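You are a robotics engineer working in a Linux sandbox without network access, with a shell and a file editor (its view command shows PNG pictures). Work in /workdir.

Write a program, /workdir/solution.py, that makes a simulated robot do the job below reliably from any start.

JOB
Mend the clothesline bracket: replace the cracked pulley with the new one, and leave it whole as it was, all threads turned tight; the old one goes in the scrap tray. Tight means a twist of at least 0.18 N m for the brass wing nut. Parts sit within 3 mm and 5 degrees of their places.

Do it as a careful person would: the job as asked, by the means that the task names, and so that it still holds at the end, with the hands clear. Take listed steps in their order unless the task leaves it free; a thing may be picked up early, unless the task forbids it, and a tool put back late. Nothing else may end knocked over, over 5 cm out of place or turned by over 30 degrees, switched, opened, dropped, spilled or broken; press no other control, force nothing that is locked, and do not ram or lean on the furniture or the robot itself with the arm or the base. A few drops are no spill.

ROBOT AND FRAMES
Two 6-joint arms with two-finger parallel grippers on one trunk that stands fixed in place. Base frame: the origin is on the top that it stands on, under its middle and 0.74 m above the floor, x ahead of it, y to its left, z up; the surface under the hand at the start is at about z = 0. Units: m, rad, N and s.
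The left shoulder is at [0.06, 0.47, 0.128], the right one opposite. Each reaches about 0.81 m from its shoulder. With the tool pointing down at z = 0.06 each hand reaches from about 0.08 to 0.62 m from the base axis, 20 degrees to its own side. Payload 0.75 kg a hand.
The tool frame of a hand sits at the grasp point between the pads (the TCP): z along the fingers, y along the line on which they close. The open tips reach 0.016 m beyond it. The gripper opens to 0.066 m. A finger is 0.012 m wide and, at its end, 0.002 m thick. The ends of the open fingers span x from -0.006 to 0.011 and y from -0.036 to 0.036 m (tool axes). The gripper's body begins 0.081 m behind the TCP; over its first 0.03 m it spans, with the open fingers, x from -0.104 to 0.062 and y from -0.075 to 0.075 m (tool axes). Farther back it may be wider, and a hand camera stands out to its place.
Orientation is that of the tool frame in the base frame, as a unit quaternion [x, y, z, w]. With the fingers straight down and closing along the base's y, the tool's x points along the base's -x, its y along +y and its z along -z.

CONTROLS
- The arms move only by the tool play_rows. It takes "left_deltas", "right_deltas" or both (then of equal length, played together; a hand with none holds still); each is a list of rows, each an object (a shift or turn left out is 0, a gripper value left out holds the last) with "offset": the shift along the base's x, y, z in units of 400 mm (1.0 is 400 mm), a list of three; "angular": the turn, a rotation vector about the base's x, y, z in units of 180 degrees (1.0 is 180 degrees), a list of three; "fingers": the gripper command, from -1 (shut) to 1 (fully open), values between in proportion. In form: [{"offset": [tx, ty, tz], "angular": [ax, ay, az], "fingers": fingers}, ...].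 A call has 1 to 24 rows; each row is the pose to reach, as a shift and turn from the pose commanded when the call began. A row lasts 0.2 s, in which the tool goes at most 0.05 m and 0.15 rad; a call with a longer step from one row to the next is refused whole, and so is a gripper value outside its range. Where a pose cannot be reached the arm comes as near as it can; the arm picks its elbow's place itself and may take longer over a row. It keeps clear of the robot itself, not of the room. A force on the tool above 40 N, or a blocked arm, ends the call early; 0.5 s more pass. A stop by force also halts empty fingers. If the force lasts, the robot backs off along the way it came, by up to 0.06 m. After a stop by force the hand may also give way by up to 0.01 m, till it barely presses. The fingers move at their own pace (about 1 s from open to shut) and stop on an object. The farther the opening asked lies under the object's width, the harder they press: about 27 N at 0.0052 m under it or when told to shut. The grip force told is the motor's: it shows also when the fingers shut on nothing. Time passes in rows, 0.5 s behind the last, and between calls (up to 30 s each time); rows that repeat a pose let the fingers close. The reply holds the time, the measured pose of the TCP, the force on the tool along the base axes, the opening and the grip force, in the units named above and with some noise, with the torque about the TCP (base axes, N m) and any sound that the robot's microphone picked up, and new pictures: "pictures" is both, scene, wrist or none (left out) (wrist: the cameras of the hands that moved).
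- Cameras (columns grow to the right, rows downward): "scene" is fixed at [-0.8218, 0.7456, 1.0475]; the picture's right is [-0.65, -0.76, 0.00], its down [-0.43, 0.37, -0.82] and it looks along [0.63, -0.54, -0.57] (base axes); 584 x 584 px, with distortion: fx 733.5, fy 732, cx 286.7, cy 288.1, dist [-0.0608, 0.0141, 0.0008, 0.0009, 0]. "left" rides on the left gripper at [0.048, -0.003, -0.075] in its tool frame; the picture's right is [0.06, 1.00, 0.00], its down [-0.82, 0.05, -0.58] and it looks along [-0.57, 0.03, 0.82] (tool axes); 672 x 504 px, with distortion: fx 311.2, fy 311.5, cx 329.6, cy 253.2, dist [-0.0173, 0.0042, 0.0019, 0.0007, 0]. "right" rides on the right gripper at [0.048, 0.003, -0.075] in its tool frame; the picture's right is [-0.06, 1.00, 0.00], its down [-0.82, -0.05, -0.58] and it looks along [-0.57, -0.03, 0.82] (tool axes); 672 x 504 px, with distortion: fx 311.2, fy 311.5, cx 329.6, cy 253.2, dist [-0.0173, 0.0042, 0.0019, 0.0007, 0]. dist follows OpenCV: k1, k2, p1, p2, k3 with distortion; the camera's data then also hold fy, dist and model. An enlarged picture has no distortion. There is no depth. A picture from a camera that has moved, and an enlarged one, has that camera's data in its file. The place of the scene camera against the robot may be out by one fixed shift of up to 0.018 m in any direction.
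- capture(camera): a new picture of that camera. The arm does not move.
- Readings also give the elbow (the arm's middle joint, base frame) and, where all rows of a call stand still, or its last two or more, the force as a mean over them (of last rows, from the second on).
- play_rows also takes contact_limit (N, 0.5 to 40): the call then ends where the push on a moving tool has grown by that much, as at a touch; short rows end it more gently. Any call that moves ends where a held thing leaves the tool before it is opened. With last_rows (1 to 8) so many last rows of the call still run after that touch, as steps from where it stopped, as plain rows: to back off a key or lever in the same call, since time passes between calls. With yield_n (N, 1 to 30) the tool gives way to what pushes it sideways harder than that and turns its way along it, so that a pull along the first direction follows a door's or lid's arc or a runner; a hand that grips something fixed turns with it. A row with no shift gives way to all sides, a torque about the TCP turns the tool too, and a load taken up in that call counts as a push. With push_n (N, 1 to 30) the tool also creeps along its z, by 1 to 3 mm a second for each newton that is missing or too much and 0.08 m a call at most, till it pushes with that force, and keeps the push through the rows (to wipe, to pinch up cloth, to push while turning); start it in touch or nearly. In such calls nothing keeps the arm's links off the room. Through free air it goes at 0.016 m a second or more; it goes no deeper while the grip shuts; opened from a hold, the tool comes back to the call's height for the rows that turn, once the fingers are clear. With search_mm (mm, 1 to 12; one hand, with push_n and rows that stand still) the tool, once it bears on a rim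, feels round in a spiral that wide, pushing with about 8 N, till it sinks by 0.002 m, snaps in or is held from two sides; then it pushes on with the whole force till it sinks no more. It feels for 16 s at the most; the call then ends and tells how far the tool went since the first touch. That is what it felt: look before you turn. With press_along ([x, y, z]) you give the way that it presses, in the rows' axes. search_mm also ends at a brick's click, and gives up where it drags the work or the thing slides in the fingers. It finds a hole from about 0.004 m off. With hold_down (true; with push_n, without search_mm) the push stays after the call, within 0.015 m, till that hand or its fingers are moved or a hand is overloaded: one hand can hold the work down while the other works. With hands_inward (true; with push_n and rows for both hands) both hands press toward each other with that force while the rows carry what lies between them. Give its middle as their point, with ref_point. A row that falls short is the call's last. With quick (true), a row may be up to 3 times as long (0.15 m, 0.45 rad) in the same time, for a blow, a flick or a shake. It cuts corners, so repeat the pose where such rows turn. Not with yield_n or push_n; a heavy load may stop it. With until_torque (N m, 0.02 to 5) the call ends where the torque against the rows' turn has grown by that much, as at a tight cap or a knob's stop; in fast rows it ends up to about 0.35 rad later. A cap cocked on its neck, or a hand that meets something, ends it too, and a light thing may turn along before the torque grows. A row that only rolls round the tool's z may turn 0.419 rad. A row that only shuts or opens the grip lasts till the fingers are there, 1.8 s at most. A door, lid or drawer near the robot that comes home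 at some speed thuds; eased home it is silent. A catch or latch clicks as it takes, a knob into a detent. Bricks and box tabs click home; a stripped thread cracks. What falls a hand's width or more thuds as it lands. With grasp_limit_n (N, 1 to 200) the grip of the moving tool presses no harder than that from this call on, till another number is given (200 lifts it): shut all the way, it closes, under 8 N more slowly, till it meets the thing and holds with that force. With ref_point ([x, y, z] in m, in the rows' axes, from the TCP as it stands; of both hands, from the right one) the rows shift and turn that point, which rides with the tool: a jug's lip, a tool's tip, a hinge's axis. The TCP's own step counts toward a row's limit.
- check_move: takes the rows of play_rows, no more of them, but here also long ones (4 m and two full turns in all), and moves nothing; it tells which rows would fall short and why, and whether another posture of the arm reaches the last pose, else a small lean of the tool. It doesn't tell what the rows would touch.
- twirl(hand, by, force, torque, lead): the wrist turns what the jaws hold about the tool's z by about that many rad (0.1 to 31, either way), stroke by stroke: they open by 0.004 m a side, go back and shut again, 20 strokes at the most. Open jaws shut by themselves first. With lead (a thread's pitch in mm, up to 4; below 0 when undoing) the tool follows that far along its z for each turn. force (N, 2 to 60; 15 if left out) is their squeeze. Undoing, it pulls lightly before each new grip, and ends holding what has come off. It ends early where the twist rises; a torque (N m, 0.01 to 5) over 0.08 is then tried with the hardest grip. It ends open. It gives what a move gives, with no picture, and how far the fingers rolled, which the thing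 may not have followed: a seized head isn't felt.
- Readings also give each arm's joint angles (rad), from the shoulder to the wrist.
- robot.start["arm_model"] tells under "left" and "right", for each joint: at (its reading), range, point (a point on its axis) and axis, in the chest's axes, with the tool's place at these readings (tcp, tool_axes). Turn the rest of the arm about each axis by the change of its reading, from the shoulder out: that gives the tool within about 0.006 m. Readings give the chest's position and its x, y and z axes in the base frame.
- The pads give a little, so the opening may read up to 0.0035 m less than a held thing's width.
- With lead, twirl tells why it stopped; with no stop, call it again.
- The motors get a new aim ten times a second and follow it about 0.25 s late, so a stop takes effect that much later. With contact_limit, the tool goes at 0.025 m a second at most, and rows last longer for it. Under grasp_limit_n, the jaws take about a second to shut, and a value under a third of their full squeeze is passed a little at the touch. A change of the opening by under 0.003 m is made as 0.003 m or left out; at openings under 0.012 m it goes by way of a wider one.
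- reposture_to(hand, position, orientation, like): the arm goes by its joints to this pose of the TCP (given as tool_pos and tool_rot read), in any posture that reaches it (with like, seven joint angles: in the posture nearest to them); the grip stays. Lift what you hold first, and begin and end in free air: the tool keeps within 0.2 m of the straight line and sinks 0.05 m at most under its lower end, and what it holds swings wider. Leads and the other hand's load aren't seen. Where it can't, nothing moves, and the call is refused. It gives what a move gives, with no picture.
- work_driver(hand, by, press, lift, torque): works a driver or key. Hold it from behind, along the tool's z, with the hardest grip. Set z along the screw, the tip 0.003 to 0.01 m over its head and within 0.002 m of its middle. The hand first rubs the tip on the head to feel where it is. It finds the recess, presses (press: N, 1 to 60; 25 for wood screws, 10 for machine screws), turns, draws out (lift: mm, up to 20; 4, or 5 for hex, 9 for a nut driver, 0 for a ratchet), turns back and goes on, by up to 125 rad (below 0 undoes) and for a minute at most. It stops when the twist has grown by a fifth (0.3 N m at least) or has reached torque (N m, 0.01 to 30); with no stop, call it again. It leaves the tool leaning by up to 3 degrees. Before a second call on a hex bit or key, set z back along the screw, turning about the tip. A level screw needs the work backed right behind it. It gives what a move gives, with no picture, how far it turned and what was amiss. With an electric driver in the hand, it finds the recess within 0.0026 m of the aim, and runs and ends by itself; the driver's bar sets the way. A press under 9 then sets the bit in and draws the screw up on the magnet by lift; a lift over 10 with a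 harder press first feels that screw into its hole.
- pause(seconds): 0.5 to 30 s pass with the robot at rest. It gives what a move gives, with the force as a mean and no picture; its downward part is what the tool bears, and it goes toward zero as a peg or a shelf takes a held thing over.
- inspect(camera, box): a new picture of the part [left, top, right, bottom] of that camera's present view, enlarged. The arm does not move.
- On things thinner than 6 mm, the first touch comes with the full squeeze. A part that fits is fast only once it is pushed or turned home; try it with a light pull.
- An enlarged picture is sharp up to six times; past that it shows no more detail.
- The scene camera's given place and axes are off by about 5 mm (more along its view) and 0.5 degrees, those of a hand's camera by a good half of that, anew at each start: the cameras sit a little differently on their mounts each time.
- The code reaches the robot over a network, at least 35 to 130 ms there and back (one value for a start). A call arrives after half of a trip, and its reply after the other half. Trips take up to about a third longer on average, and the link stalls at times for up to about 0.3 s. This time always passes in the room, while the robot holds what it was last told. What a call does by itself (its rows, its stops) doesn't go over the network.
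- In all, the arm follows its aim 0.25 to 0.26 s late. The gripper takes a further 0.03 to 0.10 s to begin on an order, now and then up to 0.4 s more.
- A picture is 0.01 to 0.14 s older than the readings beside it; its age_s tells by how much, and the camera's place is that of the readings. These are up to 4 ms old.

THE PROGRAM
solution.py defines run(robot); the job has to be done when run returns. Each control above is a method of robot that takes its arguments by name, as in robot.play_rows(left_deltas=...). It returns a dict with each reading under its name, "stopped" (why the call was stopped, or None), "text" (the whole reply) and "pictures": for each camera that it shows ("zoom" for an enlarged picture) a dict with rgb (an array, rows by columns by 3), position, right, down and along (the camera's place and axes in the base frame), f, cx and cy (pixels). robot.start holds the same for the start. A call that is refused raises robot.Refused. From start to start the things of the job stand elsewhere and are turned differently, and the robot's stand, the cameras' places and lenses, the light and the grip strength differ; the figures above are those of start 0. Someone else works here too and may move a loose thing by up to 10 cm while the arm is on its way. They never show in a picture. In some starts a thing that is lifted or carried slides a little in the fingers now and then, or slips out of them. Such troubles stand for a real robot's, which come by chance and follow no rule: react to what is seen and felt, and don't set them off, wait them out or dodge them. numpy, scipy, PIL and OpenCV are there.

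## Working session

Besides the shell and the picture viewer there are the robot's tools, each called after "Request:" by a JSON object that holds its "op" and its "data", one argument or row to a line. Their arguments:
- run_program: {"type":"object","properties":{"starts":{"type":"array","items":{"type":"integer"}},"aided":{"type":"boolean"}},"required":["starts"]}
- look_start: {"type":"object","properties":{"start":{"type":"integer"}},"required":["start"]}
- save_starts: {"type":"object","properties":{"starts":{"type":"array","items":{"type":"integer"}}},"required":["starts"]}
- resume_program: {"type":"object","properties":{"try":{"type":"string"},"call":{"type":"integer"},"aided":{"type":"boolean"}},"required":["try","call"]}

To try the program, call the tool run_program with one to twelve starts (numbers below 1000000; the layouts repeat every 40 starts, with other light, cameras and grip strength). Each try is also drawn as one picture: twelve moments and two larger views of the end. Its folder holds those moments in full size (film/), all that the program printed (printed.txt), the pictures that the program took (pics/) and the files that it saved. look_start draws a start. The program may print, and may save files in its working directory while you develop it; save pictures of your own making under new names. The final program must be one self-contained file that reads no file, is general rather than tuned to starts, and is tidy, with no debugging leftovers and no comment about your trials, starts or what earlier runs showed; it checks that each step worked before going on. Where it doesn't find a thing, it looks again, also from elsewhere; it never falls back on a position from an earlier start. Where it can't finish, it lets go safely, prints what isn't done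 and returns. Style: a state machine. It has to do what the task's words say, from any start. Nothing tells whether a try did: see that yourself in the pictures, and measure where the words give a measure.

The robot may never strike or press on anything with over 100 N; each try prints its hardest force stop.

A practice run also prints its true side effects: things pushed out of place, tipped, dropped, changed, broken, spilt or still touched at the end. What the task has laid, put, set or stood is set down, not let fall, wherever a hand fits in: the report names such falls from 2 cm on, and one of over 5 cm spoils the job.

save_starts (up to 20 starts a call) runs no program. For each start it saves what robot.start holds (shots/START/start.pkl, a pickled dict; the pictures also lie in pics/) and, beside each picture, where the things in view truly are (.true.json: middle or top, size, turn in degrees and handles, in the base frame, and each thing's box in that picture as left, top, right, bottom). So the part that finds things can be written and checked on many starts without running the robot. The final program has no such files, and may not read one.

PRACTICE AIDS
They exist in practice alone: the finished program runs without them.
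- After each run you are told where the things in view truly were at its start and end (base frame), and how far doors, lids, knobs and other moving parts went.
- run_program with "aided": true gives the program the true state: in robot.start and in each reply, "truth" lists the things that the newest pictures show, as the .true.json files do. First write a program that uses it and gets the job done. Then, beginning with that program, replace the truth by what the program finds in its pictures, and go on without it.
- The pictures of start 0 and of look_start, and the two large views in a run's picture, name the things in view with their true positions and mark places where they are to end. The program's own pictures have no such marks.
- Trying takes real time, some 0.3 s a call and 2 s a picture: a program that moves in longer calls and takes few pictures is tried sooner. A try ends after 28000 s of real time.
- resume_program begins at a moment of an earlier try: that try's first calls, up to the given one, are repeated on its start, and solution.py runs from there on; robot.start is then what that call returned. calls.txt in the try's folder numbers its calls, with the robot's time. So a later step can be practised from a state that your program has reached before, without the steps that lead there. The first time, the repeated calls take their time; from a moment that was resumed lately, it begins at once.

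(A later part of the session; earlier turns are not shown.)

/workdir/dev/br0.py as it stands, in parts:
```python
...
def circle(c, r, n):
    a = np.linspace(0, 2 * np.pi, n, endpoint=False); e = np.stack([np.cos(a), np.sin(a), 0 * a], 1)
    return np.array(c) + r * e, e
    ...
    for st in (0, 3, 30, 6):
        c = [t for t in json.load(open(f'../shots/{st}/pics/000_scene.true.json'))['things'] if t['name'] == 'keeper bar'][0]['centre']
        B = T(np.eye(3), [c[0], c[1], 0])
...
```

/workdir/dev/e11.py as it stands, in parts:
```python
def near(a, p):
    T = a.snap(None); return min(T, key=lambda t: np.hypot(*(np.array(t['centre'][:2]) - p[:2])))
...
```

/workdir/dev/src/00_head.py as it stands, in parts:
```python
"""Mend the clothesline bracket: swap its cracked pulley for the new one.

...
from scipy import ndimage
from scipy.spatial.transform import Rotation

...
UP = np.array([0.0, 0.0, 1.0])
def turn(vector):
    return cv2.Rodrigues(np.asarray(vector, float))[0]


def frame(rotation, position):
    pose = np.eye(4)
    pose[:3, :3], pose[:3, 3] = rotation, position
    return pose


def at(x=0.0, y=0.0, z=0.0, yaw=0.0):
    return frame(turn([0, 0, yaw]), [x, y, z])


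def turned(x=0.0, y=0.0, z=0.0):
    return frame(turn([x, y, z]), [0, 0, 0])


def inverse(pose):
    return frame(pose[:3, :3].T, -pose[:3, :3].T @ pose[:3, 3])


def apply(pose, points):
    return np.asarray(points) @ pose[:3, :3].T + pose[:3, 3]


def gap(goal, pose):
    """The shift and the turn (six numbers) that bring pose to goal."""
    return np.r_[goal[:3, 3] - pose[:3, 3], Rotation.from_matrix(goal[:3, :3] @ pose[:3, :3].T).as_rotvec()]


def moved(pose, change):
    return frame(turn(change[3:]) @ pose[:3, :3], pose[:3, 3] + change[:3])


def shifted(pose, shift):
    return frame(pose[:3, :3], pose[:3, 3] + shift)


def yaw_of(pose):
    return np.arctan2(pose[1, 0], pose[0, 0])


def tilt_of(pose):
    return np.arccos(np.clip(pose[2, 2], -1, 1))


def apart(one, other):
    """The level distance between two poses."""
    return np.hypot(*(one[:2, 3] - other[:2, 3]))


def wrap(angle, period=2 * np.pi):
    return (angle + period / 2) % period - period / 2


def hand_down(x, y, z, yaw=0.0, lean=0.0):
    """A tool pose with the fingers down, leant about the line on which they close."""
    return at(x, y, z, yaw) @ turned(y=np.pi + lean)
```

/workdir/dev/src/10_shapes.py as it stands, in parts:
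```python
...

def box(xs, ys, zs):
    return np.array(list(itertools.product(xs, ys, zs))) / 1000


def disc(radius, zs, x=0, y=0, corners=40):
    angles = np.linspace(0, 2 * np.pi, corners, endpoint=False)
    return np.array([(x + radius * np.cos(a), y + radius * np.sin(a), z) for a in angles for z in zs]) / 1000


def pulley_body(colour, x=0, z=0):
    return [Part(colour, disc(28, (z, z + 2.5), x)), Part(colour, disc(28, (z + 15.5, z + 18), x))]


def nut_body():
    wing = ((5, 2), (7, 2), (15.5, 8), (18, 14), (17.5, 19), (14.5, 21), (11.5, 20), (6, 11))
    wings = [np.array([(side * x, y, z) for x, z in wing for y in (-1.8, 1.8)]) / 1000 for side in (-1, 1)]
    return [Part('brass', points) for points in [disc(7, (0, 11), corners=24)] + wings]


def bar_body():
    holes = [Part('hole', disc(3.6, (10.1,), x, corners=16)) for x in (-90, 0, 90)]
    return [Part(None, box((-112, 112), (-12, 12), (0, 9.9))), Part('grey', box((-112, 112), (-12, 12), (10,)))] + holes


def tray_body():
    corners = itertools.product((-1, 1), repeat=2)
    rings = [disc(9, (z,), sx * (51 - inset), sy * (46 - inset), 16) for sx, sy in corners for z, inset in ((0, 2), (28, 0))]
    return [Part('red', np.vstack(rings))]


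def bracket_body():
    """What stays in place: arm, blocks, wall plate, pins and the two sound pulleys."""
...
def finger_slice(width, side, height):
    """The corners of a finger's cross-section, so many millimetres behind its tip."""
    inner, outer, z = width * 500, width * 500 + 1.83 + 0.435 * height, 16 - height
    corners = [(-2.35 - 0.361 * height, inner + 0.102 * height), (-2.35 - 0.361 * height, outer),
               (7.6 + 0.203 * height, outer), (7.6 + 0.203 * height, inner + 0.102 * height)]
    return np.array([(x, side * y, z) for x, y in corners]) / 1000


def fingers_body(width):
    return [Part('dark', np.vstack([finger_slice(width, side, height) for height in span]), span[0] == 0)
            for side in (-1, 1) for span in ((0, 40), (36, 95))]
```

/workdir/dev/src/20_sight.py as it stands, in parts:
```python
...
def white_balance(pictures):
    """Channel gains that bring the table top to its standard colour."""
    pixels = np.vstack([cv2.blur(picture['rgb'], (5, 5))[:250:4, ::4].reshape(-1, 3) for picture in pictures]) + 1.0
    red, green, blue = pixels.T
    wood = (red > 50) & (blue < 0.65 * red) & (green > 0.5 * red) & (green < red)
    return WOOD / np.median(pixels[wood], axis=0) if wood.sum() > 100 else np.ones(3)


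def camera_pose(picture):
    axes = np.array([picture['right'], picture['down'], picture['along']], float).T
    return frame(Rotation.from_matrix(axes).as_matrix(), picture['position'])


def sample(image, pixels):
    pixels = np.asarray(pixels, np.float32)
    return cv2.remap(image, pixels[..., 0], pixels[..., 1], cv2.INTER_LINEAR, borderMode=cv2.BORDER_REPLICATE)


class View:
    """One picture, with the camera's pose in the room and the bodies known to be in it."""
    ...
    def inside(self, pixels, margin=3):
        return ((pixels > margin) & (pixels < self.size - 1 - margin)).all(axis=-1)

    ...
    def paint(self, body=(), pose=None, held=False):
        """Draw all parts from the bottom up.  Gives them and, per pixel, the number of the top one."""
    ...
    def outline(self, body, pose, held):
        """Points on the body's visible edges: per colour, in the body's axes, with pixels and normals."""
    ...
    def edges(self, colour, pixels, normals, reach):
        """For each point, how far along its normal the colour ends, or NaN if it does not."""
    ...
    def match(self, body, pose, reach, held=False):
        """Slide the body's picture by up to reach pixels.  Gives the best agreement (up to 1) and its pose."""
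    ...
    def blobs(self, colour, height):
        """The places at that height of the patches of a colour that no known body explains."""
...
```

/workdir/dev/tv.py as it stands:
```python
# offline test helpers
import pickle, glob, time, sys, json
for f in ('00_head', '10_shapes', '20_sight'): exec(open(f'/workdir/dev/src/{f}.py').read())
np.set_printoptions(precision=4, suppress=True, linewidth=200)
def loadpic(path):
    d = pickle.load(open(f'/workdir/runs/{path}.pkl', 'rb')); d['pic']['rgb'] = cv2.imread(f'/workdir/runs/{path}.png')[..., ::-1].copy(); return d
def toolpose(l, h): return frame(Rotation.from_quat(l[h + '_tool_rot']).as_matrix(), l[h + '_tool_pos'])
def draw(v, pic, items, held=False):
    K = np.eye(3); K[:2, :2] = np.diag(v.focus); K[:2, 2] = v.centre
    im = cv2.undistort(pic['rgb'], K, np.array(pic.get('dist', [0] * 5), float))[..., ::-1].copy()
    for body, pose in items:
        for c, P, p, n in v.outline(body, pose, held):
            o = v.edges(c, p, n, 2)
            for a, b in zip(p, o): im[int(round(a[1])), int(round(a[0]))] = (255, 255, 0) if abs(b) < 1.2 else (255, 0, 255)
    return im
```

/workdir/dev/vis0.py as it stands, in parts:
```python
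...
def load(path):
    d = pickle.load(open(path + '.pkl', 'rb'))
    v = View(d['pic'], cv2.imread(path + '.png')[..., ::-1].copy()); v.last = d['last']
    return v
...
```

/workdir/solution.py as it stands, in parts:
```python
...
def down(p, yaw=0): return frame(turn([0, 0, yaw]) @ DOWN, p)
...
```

```bash
cd /workdir/dev/src; sed -i 's/^from scipy.spatial.transform import Rotation/from scipy.spatial import ConvexHull\nfrom scipy.spatial.transform import Rotation/' 00_head.py
python3 - <<'E'
s = open('10_shapes.py').read()
s = s.rstrip('\n') + '''


def hand_points(width):
    """Points spread over the fingers, their rail, the camera, the handle and the wrist."""
    def grid(*spans):
        return box(*(np.linspace(low, high, 1 + int(np.ceil((high - low) / 16))) for low, high in spans))
    points = []
    for side, height in itertools.product((-1, 1), (0, 6, 12, 20, 28, 36, 45, 55, 65, 80, 95)):
        corners = finger_slice(width, side, min(height, 65))
        corners[:, 2] = (16 - height) / 1000
        corners[2:, 0] += 0.009 * (height >= 55)
        points += [corners, (corners + np.roll(corners, 1, axis=0)) / 2]
    points += [grid((-24, 24), (-75, 75), (-81, -81)), grid((45, 66), (-22, 22), (-72, -72)),
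               box((-24, 0, 24), (-75, 75), (-110,)), box((66,), (-22, 0, 22), (-95,)),
               grid((-110, -30), (-22, 22), (-106, -106)), box((-110,), (-22, 0, 22), (-126, -146)),
               disc(34, (-125, -155, -185, -215), corners=8)]
    return np.vstack(points)


def solid(points):
    """The faces of a convex solid, as rows of outward normal and offset."""
    return np.unique(ConvexHull(points).equations.round(5), axis=0)


def solids_of(body):
    return [solid(part.points) for part in body if np.ptp(part.points[:, 2]) > 0]


def grasp_at(height, yaw, lean=0.0, x=0.0, y=0.0):
    """The tool's pose on a thing when the middle of the pads' ends is at that height on it."""
    return hand_down(x, y, height, yaw, lean) @ at(-0.0023, 0, -0.012)


def angles(count, span=2 * np.pi):
    return np.arange(count) * span / count


# yaws: the turns at which a kind of thing looks different; width: across the grasp;
# opening: of the fingers that go round it; grasps: for each lean, the tool's poses on it.
Kind = namedtuple('Kind', 'body solids height yaws width opening grasps')


def pulley_kind(colour):
    grasps = {lean: [grasp_at(0.007, yaw, lean) for yaw in angles(24)] for lean in np.radians([0, -15, 15, -30, 30])}
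    return Kind(pulley_body(colour), [solid(disc(28, (0, 18), corners=16))], 0.018, [0.0], 0.056, 0.066, grasps)


NUT = Kind(nut_body(), solids_of(nut_body()), 0.021, angles(12, np.pi), 0.014, 0.05,
           {0.0: [grasp_at(0.0075, yaw) for yaw in angles(2)]})
BAR = Kind(bar_body(), solids_of(bar_body()), 0.01, angles(24, np.pi), 0.024, 0.05,
           {0.0: [grasp_at(0.006, yaw) for yaw in angles(2)]})
TRAY_WALLS = ([solid(box((side * 54, side * 60), (-55, 55), (0, 28))) for side in (-1, 1)]
              + [solid(box((-60, 60), (side * 49, side * 55), (0, 28))) for side in (-1, 1)])
TRAY = Kind(tray_body(), TRAY_WALLS, 0.028, angles(12, np.pi), 0.003, 0.024, {})
BRACKET = Kind(bracket_body(), solids_of(bracket_body()), 0.09, angles(36), 0, 0, {})
POLE = [solid(disc(50, (0, 40), corners=12)), solid(np.vstack([disc(42, (40,), corners=12), disc(30, (110,), corners=12)])),
        solid(np.vstack([disc(23, (100,), corners=12), disc(23, (600,), -160, corners=12)]))]


'''
s = s.replace("angles = np.linspace(0, 2 * np.pi, corners, endpoint=False)\n    return np.array([(x + radius * np.cos(a), y + radius * np.sin(a), z) for a in angles for z in zs]) / 1000", "return np.array([(x + radius * np.cos(a), y + radius * np.sin(a), z) for a in angles(corners) for z in zs]) / 1000")
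a = s.index("def angles("); b = s.index("# yaws: the turns"); blk = s[a:b]; s = s[:a] + s[b:]
s = s.replace("def box(xs", blk + "def box(xs")
open('10_shapes.py', 'w').write(s)
E
cat > 30_arm.py <<'E'
# ---------------------------------------------------------------- arms

class Trouble(Exception):
    """A step did not go as planned."""


class Arm:
    """One arm.  Its poses are the best guess of the true ones: the readings plus the slack.

    The slack is six joint offsets and a shift of the base; sightings of the bracket update it.
    """

    JOINTS = [0, 1, 3, 4, 5, 6]
    SLACK = np.array([0.04, 0.03, 0.03, 0.04, 0.04, 0.04, 0.01, 0.01, 0.002])
    SHAKE = np.array([1, 1.5, -1.3, 1, 1, 1]) * 0.014

    def __init__(self, robot, side):
        self.robot, self.side = robot, side
        model, chest = robot.start['arm_model'][side], np.array(robot.start['chest position'])
        self.rest = np.array(model['at'])[self.JOINTS]
        self.limits = np.array(model['range'])[self.JOINTS]
        self.pivots = np.array(model['point'])[self.JOINTS] + chest
        self.axes = np.array(model['axis'])[self.JOINTS]
        self.axes /= np.linalg.norm(self.axes, axis=1, keepdims=True)
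        self.rest_pose = frame(Rotation.from_matrix(np.array(model['tool_axes']).T).as_matrix(), model['tcp'] + chest)
        self.shoulder = self.pivots[1]
        self.outward = np.sign(self.shoulder[1])
        self.slack, self.doubt, self.aligned_at = np.zeros(9), np.diag(self.SLACK ** 2), self.rest
        self.load = None
        self.read(robot.start)
        self.aim = self.joints
        self.listed_mount = inverse(self.chain(self.joints)[0]) @ camera_pose(robot.start['pictures'][side])
        self.mount, self.gains = self.listed_mount, np.ones(3)

    def chain(self, joints):
        """The tool's pose as the robot would read it, and its Jacobian."""
        pose, pivots, axes = np.eye(4), np.empty((6, 3)), np.empty((6, 3))
        for k, (pivot, axis, angle) in enumerate(zip(self.pivots, self.axes, joints - self.rest)):
            pivots[k], axes[k], rotation = apply(pose, pivot), pose[:3, :3] @ axis, turn(axis * angle)
            pose = pose @ frame(rotation, pivot - rotation @ pivot)
        pose = pose @ self.rest_pose
        return pose, np.vstack([np.cross(axes, pose[:3, 3] - pivots).T, axes.T])

    def solve(self, goal, joints):
        """Joint angles near the given ones at which the tool reads goal, and what is left over."""
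        for _ in range(25):
            pose, jacobian = self.chain(joints)
            error = gap(goal, pose)
            if abs(error).max() < 1e-5:
                break
            step = np.linalg.solve(jacobian.T @ jacobian + 1e-6 * np.eye(6), jacobian.T @ error)
            joints = joints + step * min(1, 0.5 / abs(step).max())
        return joints, abs(error).max()

    def where(self, joints, change=0.0):
        slack = self.slack + change
        return shifted(self.chain(joints + slack[:6])[0], slack[6:])

    @property
    def pose(self):
        return self.where(self.joints)

    def joints_for(self, pose, near=None):
        """Joint angles that put the tool at pose, or None if there are none within the limits."""
        seed = self.rest.copy() if near is None else near
        if near is None:
            old, new = (np.arctan2(*(p[:3, 3] - self.shoulder)[1::-1]) for p in (self.rest_pose, pose))
            seed[0] += wrap(new - old) * self.axes[0, 2]
            now, jacobian = self.chain(seed)
            seed[5] += wrap(yaw_of(pose) - yaw_of(now)) * np.sign(jacobian[5, 5])
        joints, error = self.solve(shifted(pose, -self.slack[6:]), seed + self.slack[:6])
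        joints = joints - self.slack[:6]
        if near is None:
            joints[5] = wrap(joints[5])
        margin = 0.02 if near is not None else 0.1
        within = (joints > self.limits[:, 0] + margin).all() and (joints < self.limits[:, 1] - margin).all()
        return joints if error < 1e-4 and within else None

    def must_reach(self, pose, near):
        joints = self.joints_for(pose, near)
        if joints is None:
            raise Trouble(f'the {self.side} hand cannot reach {pose[:3, 3].round(3)}')
        return joints

    def strain(self, pose):
        """How awkward the pose is for this arm: 0 at an easy reach, 1 when stretched or folded."""
        reach = np.linalg.norm(pose[:3, 3] - 0.2 * pose[:3, 2] - self.shoulder)
        return ((reach - 0.38) / 0.19) ** 4 if reach < 0.597 else np.inf

    def between(self, start, end, step):
        """Poses on the straight line between two postures, each with joint angles close to it."""
        a, b = self.where(start)[:3, 3], self.where(end)[:3, 3]
        turning = sum(np.linalg.norm(gap(self.where(start + (end - start) * (k + 1) / 4),
                                         self.where(start + (end - start) * k / 4))[3:]) for k in range(4))
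        count = int(max(np.linalg.norm(b - a) / step, turning / 0.11)) + 1
        for share in np.arange(1, count + 1) / count:
            joints = start + share * (end - start)
            yield frame(self.where(joints)[:3, :3], a + share * (b - a)), joints

    def line(self, start, end, step):
        return [self.solve(shifted(pose, -self.slack[6:]), joints + self.slack[:6])[0] - self.slack[:6]
                for pose, joints in self.between(start, end, step)]

    def rows(self, path):
        start = self.chain(self.aim)[0]
        changes = [gap(self.chain(joints)[0], start) for joints in path]
        return [{'offset': (change[:3] / 0.4).tolist(), 'angular': (change[3:] / np.pi).tolist()} for change in changes]

    def accepts(self, path):
        """Whether the robot could follow the path without meeting itself."""
        picks = np.unique(np.linspace(0, len(path) - 1, 24).round().astype(int))
        try:
            reply = self.robot.check_move(**{self.side + '_deltas': self.rows([path[k] for k in picks])})
        except self.robot.Refused:
            return False
        return 'fall short' not in reply['text']

    def read(self, reply):
        reading = frame(Rotation.from_quat(reply[self.side + '_tool_rot']).as_matrix(), reply[self.side + '_tool_pos'])
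        self.joints = self.solve(reading, np.array(reply[self.side + '_joint angles'])[self.JOINTS])[0]
        self.width = reply[self.side + '_width']
        self.force, self.torque = np.array(reply[self.side + '_force']), np.array(reply[self.side + '_torque'])

    def play(self, path, opening=None, **options):
        """Go through the joint angles in path.  Gives False if one of the options ended it early."""
        for first in range(0, len(path), 24):
            rows = self.rows(path[first:first + 24])
            if opening is not None:
                rows = [dict(row, fingers=opening / 0.033 - 1) for row in rows]
            reply = self.robot.play_rows(**{self.side + '_deltas': rows}, **options)
            self.read(reply)
            stop, short = reply['stopped'] or '', 'out of reach' in reply['text']
            self.aim = self.joints if stop or short or 'push_n' in options else path[first:first + 24][-1]
            if self.load and ('left the tool' in stop or self.width < self.load.kind.width / 2 - 0.002):
                raise Trouble(f'the {self.load.name} slipped out of the fingers')
            if short or stop and not options:
                raise Trouble(f'the {self.side} arm fell short: {stop or "out of reach"}')
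            if stop:
                return False
        return True

    def glide(self, pose, step=0.012):
        self.play(self.line(self.aim, self.must_reach(pose, self.aim), step))

    def shift(self, shift, step=0.012):
        self.glide(shifted(self.where(self.aim), shift), step)

    def settle(self, pose, tolerance=0.0012):
        """Come to rest at pose.  A fading shake frees the joints from their friction."""
        goal = self.must_reach(pose, self.aim)
        for trust in (0.9, 0.6, 0.6):
            self.play(self.line(self.aim, goal, 0.012) + [goal + self.SHAKE * (1 - k / 12) * (-1) ** k for k in range(13)])
            self.aim = self.aim + trust * (self.joints - self.aim)
            if np.linalg.norm(gap(pose, self.pose)[:3]) < tolerance:
                break

    def fingers(self, opening):
        self.play([self.aim] * 2, opening)

    def let_go(self, opening):
        self.load = None
        self.fingers(opening)

    def press(self, force, rows=2, **options):
        """Creep straight down until the hand pushes with that force."""
        self.play([self.aim] * rows, push_n=force, press_along=[0, 0, -1], **options)

    def twist(self, pivot, angle, rise=0.0, **options):
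        """Turn the hand about the upright line through pivot, anticlockwise from above."""
        start, path, count = self.where(self.aim), [self.aim], int(abs(angle) / 0.145) + 1
        for share in np.arange(1, count + 1) / count:
            pose = at(*pivot + UP * rise * share, angle * share) @ at(*-pivot) @ start
            path.append(self.must_reach(pose, path[-1]))
        return self.play(path[1:], **options)

    def roll(self, angle):
        """Turn the wrist alone, anticlockwise from above."""
        change = np.r_[np.zeros(5), angle * np.sign(self.chain(self.aim)[1][5, 5])]
        count = int(abs(angle) / 0.4) + 1
        self.play([self.aim + change * k / count for k in range(1, count + 1)])

    def capture(self):
        return self.robot.capture(camera=self.side)['pictures'][self.side]

    def view(self, picture=None):
        picture = picture or self.capture()
        view = View(picture, self.gains)
        view.arm, view.width = self, self.width
        view.joints = self.solve(camera_pose(picture) @ inverse(self.listed_mount), self.joints)[0]
        return view

    def align_camera(self, picture):
        """Find where the camera truly sits, from the outline of the open fingers."""
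        view, body = View(picture, self.gains), fingers_body(self.width)
        view.pose = self.listed_mount
        fit = view.fit(body, lambda x: view.pose @ inverse(moved(view.pose, x)), np.diag([0.003] * 3 + [0.005] * 3),
                       view.match(body, np.eye(4), 40, True)[1], True, (12, 8, 4, 2, 2))
        if fit.support > 0.7:
            self.mount = moved(self.listed_mount, fit.values)
        return fit.support > 0.7


E
cat > 40_room.py <<'E'
# ---------------------------------------------------------------- the room

class Thing:
    """A loose thing.  Its place is 'seat', 'table', 'tray', 'hand' or None while it is unknown."""

    def __init__(self, name, kind, seat=None, place=None):
        self.name, self.kind, self.seat, self.place = name, kind, seat, place
        self.pose = None        # in the room, as last seen
        self.in_hand = None     # in the tool's axes, while it is held
        self.tight = place == 'seat'


class Room:
    """What is known about the table and the things on it."""

    CELL, CORNER, CELLS = 0.005, np.array([-0.35, -0.7]), (220, 280)

    def __init__(self):
        self.bracket = None
        self.nuts = [Thing('wing nut', NUT, at(x, 0, 0.088), 'seat') for x in (-0.09, 0.09)]
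        self.bar = Thing('keeper bar', BAR, at(z=0.078), 'seat')
        self.old = Thing('cracked pulley', pulley_kind('cream'), at(z=0.059), 'seat')
        self.new = Thing('new pulley', pulley_kind('green'), at(z=0.059))
        self.tray = Thing('scrap tray', TRAY)
        self.things = self.nuts + [self.bar, self.old, self.new, self.tray]
        self.free = np.zeros(self.CELLS, bool)
        self.margin = np.ones(self.CELLS)

    def seat_of(self, thing):
        return self.bracket @ thing.seat

    def lying(self, without=()):
        return [thing for thing in self.things
                if thing.place not in (None, 'hand') and thing.pose is not None and thing not in without]

    def furnish(self, view, without=(), bracket=True):
        """Tell the view where its camera is and what else is in sight."""
        arm = view.arm
        view.tool = arm.where(view.joints)
        view.pose = view.tool @ arm.mount
        view.below = [(thing.kind.body, thing.pose) for thing in self.lying(without)]
        if bracket and self.bracket is not None:
            view.below.append((BRACKET.body, self.bracket))
        view.above = [(fingers_body(view.width), view.tool)]
        if arm.load and arm.load not in without:
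            view.above.append((arm.load.kind.body, view.tool @ arm.load.in_hand))

    def assembly(self, without=()):
        """The bracket with the pulley and bar that sit on it, as one body."""
        seated = [thing for thing in (self.old, self.new, self.bar) if thing.place == 'seat' and thing not in without]
        parts = [part._replace(points=apply(thing.seat, part.points), traced=part.colour != 'cream')
                 for thing in seated for part in thing.kind.body]
        return BRACKET.body + parts, seated

    def find_bracket(self, views):
        """Look for the bracket in all views and take its clearest sighting."""
        body, sightings = self.assembly()[0], []
        for view in views:
            self.furnish(view)
            guesses = [at(*point[:2], 0, yaw) @ at(0.09) for point, area in view.blobs('green', 0.07)
                       if 3e-4 < area < 5e-3 and np.hypot(*point[:2]) < 0.55 for yaw in BRACKET.yaws]
            score, pose = max((view.match(body, guess, 20) for guess in guesses), key=lambda m: m[0], default=(0, None))
            if score > 0.25:
                fit = view.fit(body, lambda x: moved(pose, x), np.diag([0.02] * 3 + [0.04, 0.04, 0.1]), None, False, (12, 8, 5, 3, 2))
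                pose = moved(pose, fit.values)
                if fit.support > 0.7 and fit.edges > 100 and abs(pose[2, 3]) < 0.04:
                    sightings.append((score * fit.edges, pose))
        if sightings:
            pose = max(sightings, key=lambda s: s[0])[1]
            self.bracket = at(*apply(pose, 0.08 * UP)[:2], 0, yaw_of(pose))
            for thing in self.things:
                thing.pose = self.seat_of(thing) if thing.place == 'seat' else None

    def align(self, view, without=()):
        """Update the arm's slack from what the view shows of the bracket."""
        arm, (body, seated) = view.arm, self.assembly(without)
        self.furnish(view, seated, bracket=False)
        travel = np.linalg.norm((view.joints - arm.aligned_at) * [1, 1, 1, 1, 1, 0.2])
        doubt = arm.doubt + np.diag(np.r_[np.full(6, 0.003 + 0.015 * min(travel, 1)), np.full(3, 0.0005)] ** 2)
        spread = np.linalg.cholesky(doubt)
        score, start = view.match(body, self.bracket, 50)
        for start in ([start] if score > 0.15 else []) + [None]:
            fit = view.fit(body, lambda x: view.tool @ inverse(arm.where(view.joints, x)) @ self.bracket, spread, start)
            if fit.support > 0.65 and fit.edges > 40 and np.linalg.norm(np.linalg.solve(spread, fit.values)) < 6:
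                arm.slack, arm.doubt, arm.aligned_at = arm.slack + fit.values, fit.spread @ fit.spread.T, view.joints
                return True
        return False

    def sight(self, view, thing, guesses, reach, spread):
        """The pose in which the thing shows, starting from the most promising guesses, or None."""
        matches = sorted((view.match(thing.kind.body, guess, reach) for guess in guesses), key=lambda m: -m[0])
        sightings = []
        for score, pose in matches[:3]:
            if score > 0.2:
                fit = view.fit(thing.kind.body, lambda x: moved(pose, x), np.diag(spread))
                if fit.support > 0.65 and fit.edges > 15:
                    sightings.append((fit.support, moved(pose, fit.values)))
        return max(sightings, key=lambda s: s[0], default=(0, None))[1]

    def follow(self, view, thing, spread=(0.01, 0.01, 0.004, 0.02, 0.02, 0.3)):
        """Look for a thing close to where it was last seen."""
        self.furnish(view, [thing])
        pose = self.sight(view, thing, [thing.pose], 40, spread)
        if pose is None:
            pose = self.sight(view, thing, [thing.pose @ at(yaw=yaw) for yaw in thing.kind.yaws], 80, spread)
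        if pose is not None:
            thing.pose = pose
        return pose is not None

    def search(self, view, thing):
        """Look for a thing anywhere on the table."""
        self.furnish(view, [thing])
        colour = next(part.colour for part in thing.kind.body if part.colour)
        size = np.prod(np.ptp(np.vstack([part.points for part in thing.kind.body]), axis=0)[:2])
        for point, area in sorted(view.blobs(colour, thing.kind.height / 2), key=lambda blob: abs(np.log(blob[1] / size)))[:6]:
            if not 0.12 * size < area < 2.5 * size or np.hypot(*point[:2]) > 0.62:
                continue
            guesses = [at(*point[:2], 0, yaw) for yaw in thing.kind.yaws]
            pose = self.sight(view, thing, guesses, 60, (0.02, 0.02, 0.008, 0.03, 0.03, 0.3))
            if pose is not None and abs(pose[2, 3]) < 0.035 and self.on_wood(view, thing, pose):
                thing.pose, thing.place = at(*pose[:2, 3], 0, yaw_of(pose)), 'table'
                return True
        return False

    @staticmethod
    def on_wood(view, thing, pose):
        """Whether bare table shows round the thing, as it does not round a printed one."""
        strokes, numbers = view.paint(thing.kind.body, pose)
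        own = np.array([stroke.own for stroke in strokes] + [False])[numbers]
        ring = (cv2.dilate(own.view(np.uint8), np.ones((21, 21))) > 0) & (numbers < 0)
        return ring.any() and view.shows['wood'][ring].mean() > 0.4

    def measure_hold(self, view, thing):
        """Find how the thing sits in the fingers."""
        self.furnish(view, [thing])
        spread = np.diag([0.004, 0.0007, 0.004, 0.02, 0.15, 0.3 if thing.kind is NUT else 0.03])
        for tilt in (0, -0.35, 0.35, -0.7, 0.7):
            pad = at(z=0.012)
            guess = pad @ turned(y=tilt) @ inverse(pad) @ thing.in_hand
            start = view.match(thing.kind.body, view.tool @ guess, 30, True)[1] if thing.kind is not BAR else None
            fit = view.fit(thing.kind.body, lambda x: view.tool @ moved(guess, x), spread, start, True, (14, 8, 5, 3, 2))
            if fit.support > 0.65 and fit.edges > 25:
                thing.in_hand = moved(guess, fit.values)
                return True
        return False

    def cells(self):
        return np.dstack([np.moveaxis(np.indices(self.CELLS), 0, -1) * self.CELL + self.CORNER, np.zeros(self.CELLS)])

    def map_table(self, views):
        """Mark where bare table was seen.  Anything else that is not a known thing is an obstacle."""
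        cells = self.cells()
        for view in views:
            self.furnish(view)
            points = apply(inverse(view.pose), cells)
            pixels, wood = view.pixels(points), view.shows['wood'] & (view.paint()[1] < 0)
            seen = (points[..., 2] > 0) & view.inside(pixels) & (sample(wood.view(np.uint8), np.clip(pixels, 0, 2000)) > 0)
            self.free |= ndimage.binary_opening(seen, iterations=2)
        known = self.distances(cells.reshape(-1, 1, 3) + 0.02 * UP, unknown=False).min(axis=1).reshape(self.CELLS) < 0.035
        low = ndimage.binary_closing(self.free | known, iterations=2)
        self.margin = (ndimage.distance_transform_edt(low) - ndimage.distance_transform_edt(~low)) * self.CELL

    def lookup(self, grid, points):
        index = np.clip(np.round((points[..., :2] - self.CORNER) / self.CELL).astype(int), 0, np.subtract(self.CELLS, 1))
        return grid[index[..., 0], index[..., 1]]

    def distances(self, points, without=(), unknown=True):
        """For each cloud of points, how near it comes to each obstacle."""
        obstacles = [(POLE, np.eye(4))] + [(thing.kind.solids, thing.pose) for thing in self.lying(without)]
        if self.bracket is not None:
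            obstacles.append((BRACKET.solids, self.bracket))
        columns = []
        for solids, pose in obstacles:
            local = apply(inverse(pose), points.reshape(-1, 3)).astype(np.float32).T
            gaps = [(faces[:, :3].astype(np.float32) @ local + faces[:, 3:].astype(np.float32)).max(axis=0) for faces in solids]
            columns.append(np.min(gaps, axis=0).reshape(len(points), -1).min(axis=1))
        if unknown:
            # What was not seen as table may rise steeply, up to the height of a standing leaflet.
            z = points[..., 2]
            columns.append(np.maximum(self.lookup(self.margin, points) + (z - 0.01) / 3, z - 0.27).min(axis=1))
        return np.array(columns).T


E
cd ..; sed -i "s/('00_head', '10_shapes', '20_sight')/('00_head', '10_shapes', '20_sight', '30_arm', '40_room')/" tv.py
cat > t2.py <<'E'
from tv import *
class Fake:
    def __init__(s, run):
        s.start = pickle.load(open(f'/workdir/runs/{run}/log.pkl', 'rb'))['start']
        st = run.split('start')[1]; s.start['pictures'] = pickle.load(open(f'/workdir/shots/{st}/start.pkl', 'rb'))['pictures']
def setup(st):
    run = f'019_start{st}'; R = Fake(run); arms = {h: Arm(R, h) for h in ('left', 'right')}; views = []; pics = []
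    for h, a in arms.items():
        ds = [loadpic(f'{run}/{h}_{i}') for i in 'p0123456']
        a.gains = white_balance([d['pic'] for d in ds[:5]]); assert a.align_camera(ds[0]['pic'])
        for d in ds: a.read(d['last']); views.append(a.view(d['pic'])); pics.append(d['pic'])
    return R, arms, views, pics
if __name__ == '__main__':
  out = []
  for st in sys.argv[1:]:
    t0 = time.time(); R, arms, views, pics = setup(st); room = Room(); t1 = time.time()
    room.find_bracket([v for i, v in enumerate(views) if i % 8 in (2, 3, 4)]); t2 = time.time()
    T = {t['name'] + ('L' if t['name'] == 'pulley' and t['centre'][2] < .02 else ''): t for t in R.start['truth'] if 'centre' in t}
    print(st, 'bracket', room.bracket[:2, 3], np.degrees(yaw_of(room.bracket)).round(1), T['keeper bar']['centre'], T['keeper bar']['yaw'])
    s = ''
    for v in views:
        ok = room.align(v); s += 'A' if ok else '.'
        for th in (room.tray, room.new):
            p = th.pose, th.place
            if room.search(v, th): s += f'{th.name[0]}{(th.pose[:2, 3] * 1e3).round().astype(int).tolist()}' + ('%d' % np.degrees(yaw_of(th.pose)) if th is room.tray else '')
        s += ' '
    t3 = time.time(); room.map_table(views)
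    print('  ', s); print('   truth', [(T[k]['centre'][:2], T[k]['yaw']) for k in ('scrap tray', 'pulleyL') if k in T], 'times %.1f %.1f %.1f %.1f' % (t1 - t0, t2 - t1, t3 - t2, time.time() - t3))
    im = np.dstack([room.free * 120 + 60, (room.margin > 0) * 160, np.clip(-room.margin * 3000, 0, 255)]).astype(np.uint8)[::-1, ::-1]
    out.append(im)
  while len(out) % 5: out.append(out[0] * 0)
  cv2.imwrite('../pics/v.png', np.vstack([np.hstack(out[i:i + 5]) for i in range(0, len(out), 5)]))
E
python3 t2.py 0 3 13 15 22 23 25 27 30 33
```

```text
0 bracket [ 0.183  -0.1147] 91.3 [0.195, -0.105, 0.083] -90.0
   .s[244, 203]93 .s[243, 197]94 As[211, 191]95 As[210, 189]95 As[209, 189]95 As[209, 190]95 . . .n[219, -323] . .n[223, -342] As[216, 205]6n[229, -343] As[213, 191]95n[229, -343] As[213, 190]94 . . 
   truth [([0.23, 0.195], -86.0), ([0.234, -0.332], -114.0)] times 2.5 12.6 3.5 0.5
3 bracket [0.146 0.041] -91.5 [0.155, 0.055, 0.083] 90.0
   .n[242, 364] .n[242, 361] .n[240, 365] An[240, 361] An[237, 361] As[104, -262]92 A . . . . As[103, -259]92 As[101, -260]92 As[101, -262]92n[232, 351] .s[101, -262]92 . 
   truth [([0.12, -0.245], 94.0), ([0.235, 0.372], 14.0)] times 2.1 11.2 2.6 0.2
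13 bracket [0.1517 0.1045] 87.8 [0.155, 0.105, 0.083] 90.0
   . . . As[179, 21]74 As[168, 35]164 As[168, 32]163 As[163, 43]74n[11, 349] . . . .s[176, 40]164 As[167, 35]164 As[166, 35]163 As[165, 34]164n[13, 352] As[166, 38]163 . 
   truth [([0.173, 0.037], -14.0), ([0.01, 0.338], 63.0)] times 0.7 8.5 3.4 0.3
15 bracket [0.2083 0.0869] 90.3 [0.205, 0.105, 0.083] 90.0
   A . A An[165, 12] An[166, 12] As[176, -216]95n[165, 11] .n[162, 13] . .s[162, -187]96 . .s[166, -194]96 As[173, -216]94 As[170, -216]93n[163, 18] As[172, -217]94n[163, 19] .s[169, -217]94n[159, 16] . 
   truth [([0.17, -0.195], 94.0), ([0.16, 0.034], -82.0)] times 0.8 14.1 4.1 0.3
22 bracket [0.1333 0.0612] -94.6 [0.155, 0.055, 0.083] 90.0
   .n[214, 262] . .n[229, 283] An[235, 279] As[111, 34]12n[234, 280] As[105, 19]101n[234, 279] As[101, 18]101 . . . . A As[110, 37]11 As[107, 49]100n[233, 280] As[102, 50]101 . 
   truth [([0.134, 0.027], 16.0), ([0.236, 0.277], 1.0)] times 0.9 10.7 3.2 0.2
23 bracket [ 0.1881 -0.0055] 91.7 [0.195, -0.005, 0.083] -90.0
   . . . As[164, -21]35 As[163, -23]35 As[163, -24]35n[40, -131] .s[159, -42]124n[39, -131] .n[37, -126] . . . As[163, -20]34 As[163, -20]35n[41, -126] As[164, -16]34n[40, -125] .s[162, -18]34n[39, -127] .n[40, -125] 
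   truth [([0.17, -0.019], 34.0), ([0.045, -0.121], 91.0)] times 0.7 11.8 3.6 0.2
25 bracket [ 0.1308 -0.1554] -90.8 [0.145, -0.155, 0.083] -90.0
   .s[178, 150]93 . .s[186, 154]93 As[171, 150]92 As[169, 148]93 As[168, 148]93 . . . . . As[173, 153]90 As[169, 148]91 As[179, 193]1n[-97, -118] An[-98, -118] .n[-98, -121] 
   truth [([-0.08, -0.122], 19.0)] times 0.6 7.6 3.1 0.2
27 bracket [ 0.1785 -0.0925] 92.3 [0.195, -0.105, 0.083] -90.0
   .s[225, 204]92 .s[233, 210]92 .s[236, 208]92 As[199, 211]96n[128, -85] As[199, 211]96n[128, -85] As[199, 212]96n[129, -85] .n[127, -84] . A . . An[128, -81] An[130, -81] As[204, 216]96n[130, -78] .n[128, -80] . 
   truth [([0.23, 0.195], -86.0), ([0.147, -0.093], -64.0)] times 0.6 12.1 3.6 0.2
30 bracket [0.3041 0.0042] 89.9 [0.295, -0.005, 0.083] -90.0
   As[335, 53]130 As[327, 54]38 As[333, 53]128 As[340, 50]37 As[334, 52]128n[276, -265] As[333, 53]128n[276, -266] . . An[273, -261] As[334, 57]128n[274, -262] As[334, 52]128n[273, -262] As[334, 52]127n[274, -263] An[275, -263] An[274, -262] . . 
   truth [([0.324, 0.043], 128.0), ([0.265, -0.268], 25.0)] times 0.6 15.4 4.1 0.3
33 bracket [ 0.3043 -0.1174] 89.4 [0.295, -0.105, 0.083] -90.0
   .s[332, 187]93 As[340, 185]94 As[341, 186]93 As[340, 186]93 .s[341, 187]93 .s[341, 183]92n[217, -389] . . An[218, -388] A As[343, 187]93n[220, -389] As[343, 183]93n[221, -390] An[221, -389] As[344, 180]94 . . 
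   truth [([0.33, 0.195], -86.0), ([0.214, -0.373], 157.0)] times 0.7 12.3 3.8 0.2
```

View /workdir/pics/v.png

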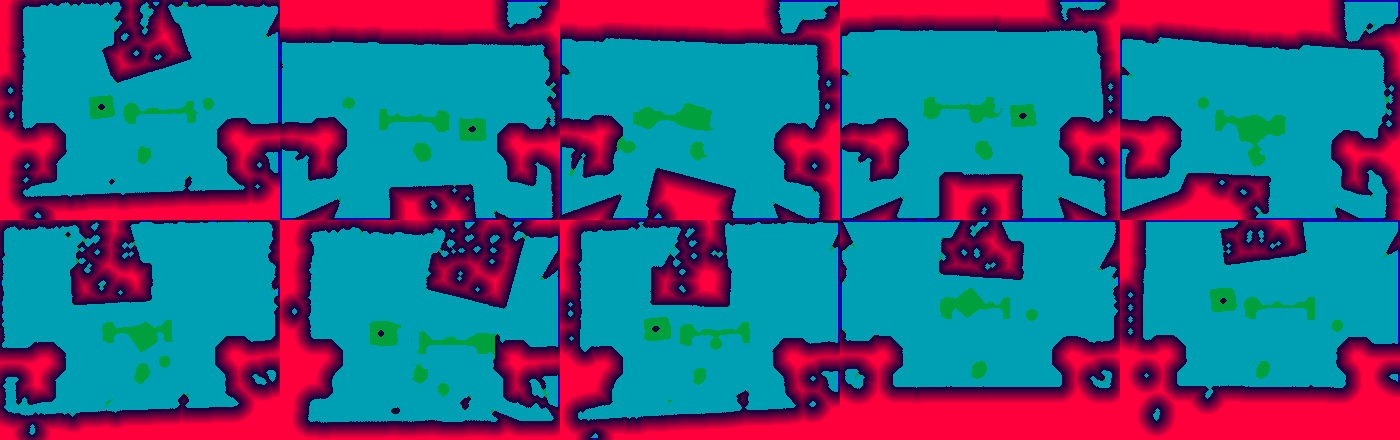

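```bash
cd /workdir/dev/src; python3 - <<'E'
import re
s = open('30_arm.py').read()
s = s.replace("    SLACK = np.array([0.04, 0.03, 0.03, 0.04, 0.04, 0.04, 0.01, 0.01, 0.002])\n", "")
s = s.replace("self.slack, self.doubt, self.aligned_at = np.zeros(9), np.diag(self.SLACK ** 2), self.rest", "self.slack, self.aligned_at = np.zeros(9), self.rest")
open('30_arm.py', 'w').write(s)
s = open('10_shapes.py').read()
a = s.index("# yaws: the turns")
s = s[:a] + '''# points: spread over its surface; yaws: turns at which it looks different; width: across the grasp;
# opening: of the fingers that go round it; grasps: for each lean, the tool's poses on it.
Kind = namedtuple('Kind', 'body solids points height yaws width opening grasps')


def pulley_kind(colour):
    points = disc(28, (0, 18), corners=16)
    grasps = [[grasp_at(0.007, yaw, lean) for yaw in angles(16)] for lean in np.radians([0, -15, 15, -30, 30])]
    return Kind(pulley_body(colour), [solid(points)], points, 0.018, [0.0], 0.056, 0.066, grasps)


NUT = Kind(nut_body(), solids_of(nut_body()), np.vstack([part.points for part in nut_body()])[::3], 0.021,
           angles(12, np.pi), 0.014, 0.05, [[grasp_at(0.0075, yaw) for yaw in angles(2)]])
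BAR = Kind(bar_body(), solids_of(bar_body()), box(np.linspace(-112, 112, 15), (-12, 12), (0, 10)), 0.01,
           angles(24, np.pi), 0.024, 0.05, [[grasp_at(0.006, yaw) for yaw in angles(2)]])
TRAY = Kind(tray_body(),
            [solid(box((side * 54, side * 60), (-55, 55), (0, 28))) for side in (-1, 1)]
            + [solid(box((-60, 60), (side * 49, side * 55), (0, 28))) for side in (-1, 1)],
            box(np.linspace(-58, 58, 7), np.linspace(-53, 53, 7), (2, 20)), 0.028, angles(12, np.pi), 0.003, 0.024,
            [[grasp_at(0.02, yaw + flip, 0, *apply(at(yaw=yaw), [along, wall, 0])[:2]) for flip in angles(2)
              for yaw, wall in zip(angles(4), (0.053, 0.058) * 2) for along in (-0.03, 0, 0.03)]])
BRACKET = Kind(bracket_body(), solids_of(bracket_body()), None, 0.1, [], 0, 0, [])
POLE = [solid(disc(50, (0, 40), corners=12)),
        solid(np.vstack([disc(42, (40,), corners=12), disc(30, (110,), corners=12)])),
        solid(np.vstack([disc(23, (100,), corners=12), disc(23, (600,), -160, corners=12)]))]


'''
open('10_shapes.py', 'w').write(s)
s = open('40_room.py').read()
s = s.replace('''    def __init__(self):
        self.bracket = None
''', '''    def __init__(self, arms):
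        self.arms, self.bracket = arms, None
        # The covariance of the bracket's x, y and yaw and of both arms' slack.
        self.doubt = np.diag(np.square([0.03, 0.03, 0.1] + 2 * [0.03, 0.03, 0.03, 0.04, 0.04, 0.04, 0.002, 0.002, 0.002]))
''')
a = s.index("    def find_bracket"); b = s.index("    @staticmethod")
s = s[:a] + '''    def put_bracket(self, pose):
        for thing in self.things:
            if thing.place == 'seat':
                thing.pose = pose @ (thing.seat if self.bracket is None else inverse(self.bracket) @ thing.pose)
        self.bracket = pose

    def find_bracket(self, views):
        """Look for two green pulleys with the bar between them, and take the clearest sighting."""
        body, sightings = self.assembly()[0], []
        for view in views:
            self.furnish(view)
            spots = [point for point, area in view.blobs('green', 0.07) if 2e-4 < area < 5e-3 and np.hypot(*point[:2]) < 0.6]
            guesses = [at(*(a + b)[:2] / 2, 0, np.arctan2(*(a - b)[1::-1]) + error) for a, b in itertools.combinations(spots, 2)
                       if 0.14 < np.linalg.norm(a - b) < 0.24 for error in (-0.2, -0.1, 0, 0.1, 0.2)]
            sightings.append(self.sight(view, body, guesses, 30, (0.02, 0.02, 0.02, 0.04, 0.04, 0.1)))
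        quality, pose = max(sightings, key=lambda sighting: sighting[0])
        if quality < 80 or abs(pose[2, 3]) > 0.04:
            return False
        self.put_bracket(at(*apply(pose, 0.08 * UP)[:2], 0, yaw_of(pose)))
        aligned = [view for view in views if self.align(view)]
        # The steel arm is longer at the end that bears the wall plate.
        votes = 0
        for view, end in itertools.product(aligned, (-1, 1)):
            self.furnish(view)
            pixels = view.pixels(apply(inverse(view.pose) @ self.bracket, box(np.arange(170, 181, 2) * end, (-5, 0, 5), (56,))))
            votes += end * (view.inside(pixels) & (sample(view.shows['grey'].view(np.uint8), pixels[None])[0] > 0)).sum()
        if votes < 0:
            self.put_bracket(self.bracket @ at(yaw=np.pi))
        return True

    def align(self, view, without=()):
        """Update the arms' slack and the bracket's pose from what the view shows of the bracket."""
        arm, (body, seated) = view.arm, self.assembly(without)
        self.furnish(view, seated, bracket=False)
        first = 3 + 9 * self.arms.index(arm)
        drift = np.zeros(len(self.doubt))
        drift[first:first + 6] = 0.003 + 0.015 * min(np.linalg.norm((view.joints - arm.aligned_at) * [1, 1, 1, 1, 1, 0.2]), 1)
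        spread = np.linalg.cholesky(self.doubt + np.diag(drift ** 2))

        def bracket(x):
            return moved(self.bracket, np.r_[x[:2], 0, 0, 0, x[2]])

        def seen(x):
            return view.tool @ inverse(arm.where(view.joints, x[first:first + 9])) @ bracket(x)
        score, match = view.match(body, self.bracket, 50)
        for start in [match] * int(score > 0.15) + [None]:
            fit = view.fit(body, seen, spread, start)
            if fit.support > 0.65 and fit.edges > 40 and np.linalg.norm(np.linalg.solve(spread, fit.values)) < 6:
                self.put_bracket(bracket(fit.values))
                self.doubt, arm.aligned_at = fit.spread @ fit.spread.T, view.joints
                for each, change in zip(self.arms, fit.values[3:].reshape(2, 9)):
                    each.slack = each.slack + change
                return True
        return False

    @staticmethod
    def sight(view, body, guesses, reach, spread):
        """Fit the body from the most promising guesses.  Gives the best fit's quality and pose."""
        matches = sorted((view.match(body, guess, reach) for guess in guesses), key=lambda match: -match[0])
        best = 0, None
        for score, pose in matches[:4]:
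            if score > max(0.2, 0.7 * matches[0][0]):
                fit = view.fit(body, lambda x: moved(pose, x), np.diag(spread))
                quality = fit.edges * fit.support ** 3
                if fit.support > 0.65 and fit.edges > 15 and quality > best[0]:
                    best = quality, moved(pose, fit.values)
        return best

    def follow(self, view, thing):
        """Look for a thing close to where it was last seen."""
        self.furnish(view, [thing])
        spread = (0.01, 0.01, 0.004, 0.02, 0.02, 0.3)
        for yaws, reach in ((angles(2, np.pi) if thing is self.tray else [0], 40), (thing.kind.yaws, 80)):
            pose = self.sight(view, thing.kind.body, [thing.pose @ at(yaw=yaw) for yaw in yaws], reach, spread)[1]
            if pose is not None:
                thing.pose = pose
                return True
        return False

    def search(self, views, thing):
        """Look for a thing anywhere on the table, and take its clearest sighting."""
        colour = next(part.colour for part in thing.kind.body if part.colour)
        size, best = np.prod(np.ptp(thing.kind.points, axis=0)[:2]), 0
        for view in views:
            self.furnish(view, [thing])
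            spots = [point for point, area in view.blobs(colour, thing.kind.height / 2)
                     if 0.12 * size < area < 2.5 * size and np.hypot(*point[:2]) < 0.62]
            for point in spots[:8]:
                guesses = [at(*point[:2], 0, yaw) for yaw in thing.kind.yaws]
                quality, pose = self.sight(view, thing.kind.body, guesses, 60, (0.02, 0.02, 0.008, 0.03, 0.03, 0.3))
                if quality > best and abs(pose[2, 3]) < 0.03 and self.on_wood(view, thing, pose):
                    best, thing.pose, thing.place = quality, at(*pose[:2, 3], 0, yaw_of(pose)), 'table'
        return best > 0

''' + s[b:]
s = s.replace('''        low = ndimage.binary_closing(self.free | known, iterations=2)
''', '''        if self.tray.pose is not None:
            known |= np.linalg.norm(cells - self.tray.pose[:3, 3], axis=2) < 0.05
        patches = ndimage.label(ndimage.binary_closing(self.free | known, iterations=2))[0]
        low = patches == np.bincount(patches[patches > 0]).argmax()
''')
open('40_room.py', 'w').write(s)
E
cat > 50_plan.py <<'E'
# ---------------------------------------------------------------- planning

# A hand's pose at a thing, and the way (a unit vector) along which it comes and goes.
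Move = namedtuple('Move', 'cost arm pose way')
NO_MOVE = Move(np.inf, None, None, None)
HOVER = 0.075


def crowding(distances):
    """What it costs to come that near to the obstacles (the last axis)."""
    cost = 3 * (np.clip(1 - distances / 0.025, 0, None) ** 2 + np.clip(1 - distances / 0.005, 0, None) ** 2).sum(axis=-1)
    return np.where(distances.min(axis=-1) < -0.003, np.inf, cost)


class Planner:
    """Chooses hands, grasps, free spots and routes."""

    def __init__(self, room):
        self.room = room

    def best(self, options, clouds, without):
        """The cheapest of the moves that the robot can make.  clouds(move) is the space that one sweeps."""
        options = [move._replace(cost=move.cost + move.arm.strain(move.pose)) for move in options]
        options = sorted((move for move in options if move.cost < np.inf), key=lambda move: move.cost)[:160]
        if not options:
            return NO_MOVE
        costs = crowding(self.room.distances(np.array([clouds(move) for move in options]), without))
        costs += [move.cost for move in options]
        refusals = 0
        for k in np.argsort(costs):
            _, arm, pose, way = options[k]
            if costs[k] == np.inf or refusals == 12:
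                break
            low = arm.joints_for(pose)
            high = None if low is None else arm.joints_for(shifted(pose, way * HOVER), low)
            if high is not None:
                if arm.accepts(arm.overhead(high) + arm.line(high, low, 0.02)):
                    return options[k]._replace(cost=costs[k])
                refusals += 1
        return NO_MOVE

    def pick(self, arm, thing, grasps):
        """The best of the grasps, coming from above or along the leaning fingers."""
        hand, loose = hand_points(thing.kind.opening), thing.place != 'seat' and thing is not self.room.tray
        base = self.room.seat_of(thing) if thing.place == 'seat' else thing.pose

        def clouds(move):
            return np.vstack([apply(move.pose, hand) + move.way * step for step in (0, 0.02, 0.045, HOVER)]
                             + [apply(base, thing.kind.points) + move.way * step for step in (0.015, 0.03, 0.045, 0.06) if loose])
        options = []
        for pose in (base @ grasp for grasp in grasps):
            lean = np.pi - tilt_of(pose)
            cost = 2 * lean + 0.05 * abs(wrap(yaw_of(pose) - yaw_of(arm.pose)))
            options += [Move(cost, arm, pose, way) for way in [UP] + [-pose[:3, 2]] * int(loose and lean > 0.1)]
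        return self.best(options, clouds, [thing])

    def put(self, arm, thing, in_hand, goals):
        """The best hand pose that brings the held thing to one of the goals, given as (cost, pose)."""
        hand, count = hand_points(thing.kind.opening), len(thing.kind.grasps[0])
        seated = apart(goals[0][1], self.room.seat_of(thing)) < 0.001 if goals else False
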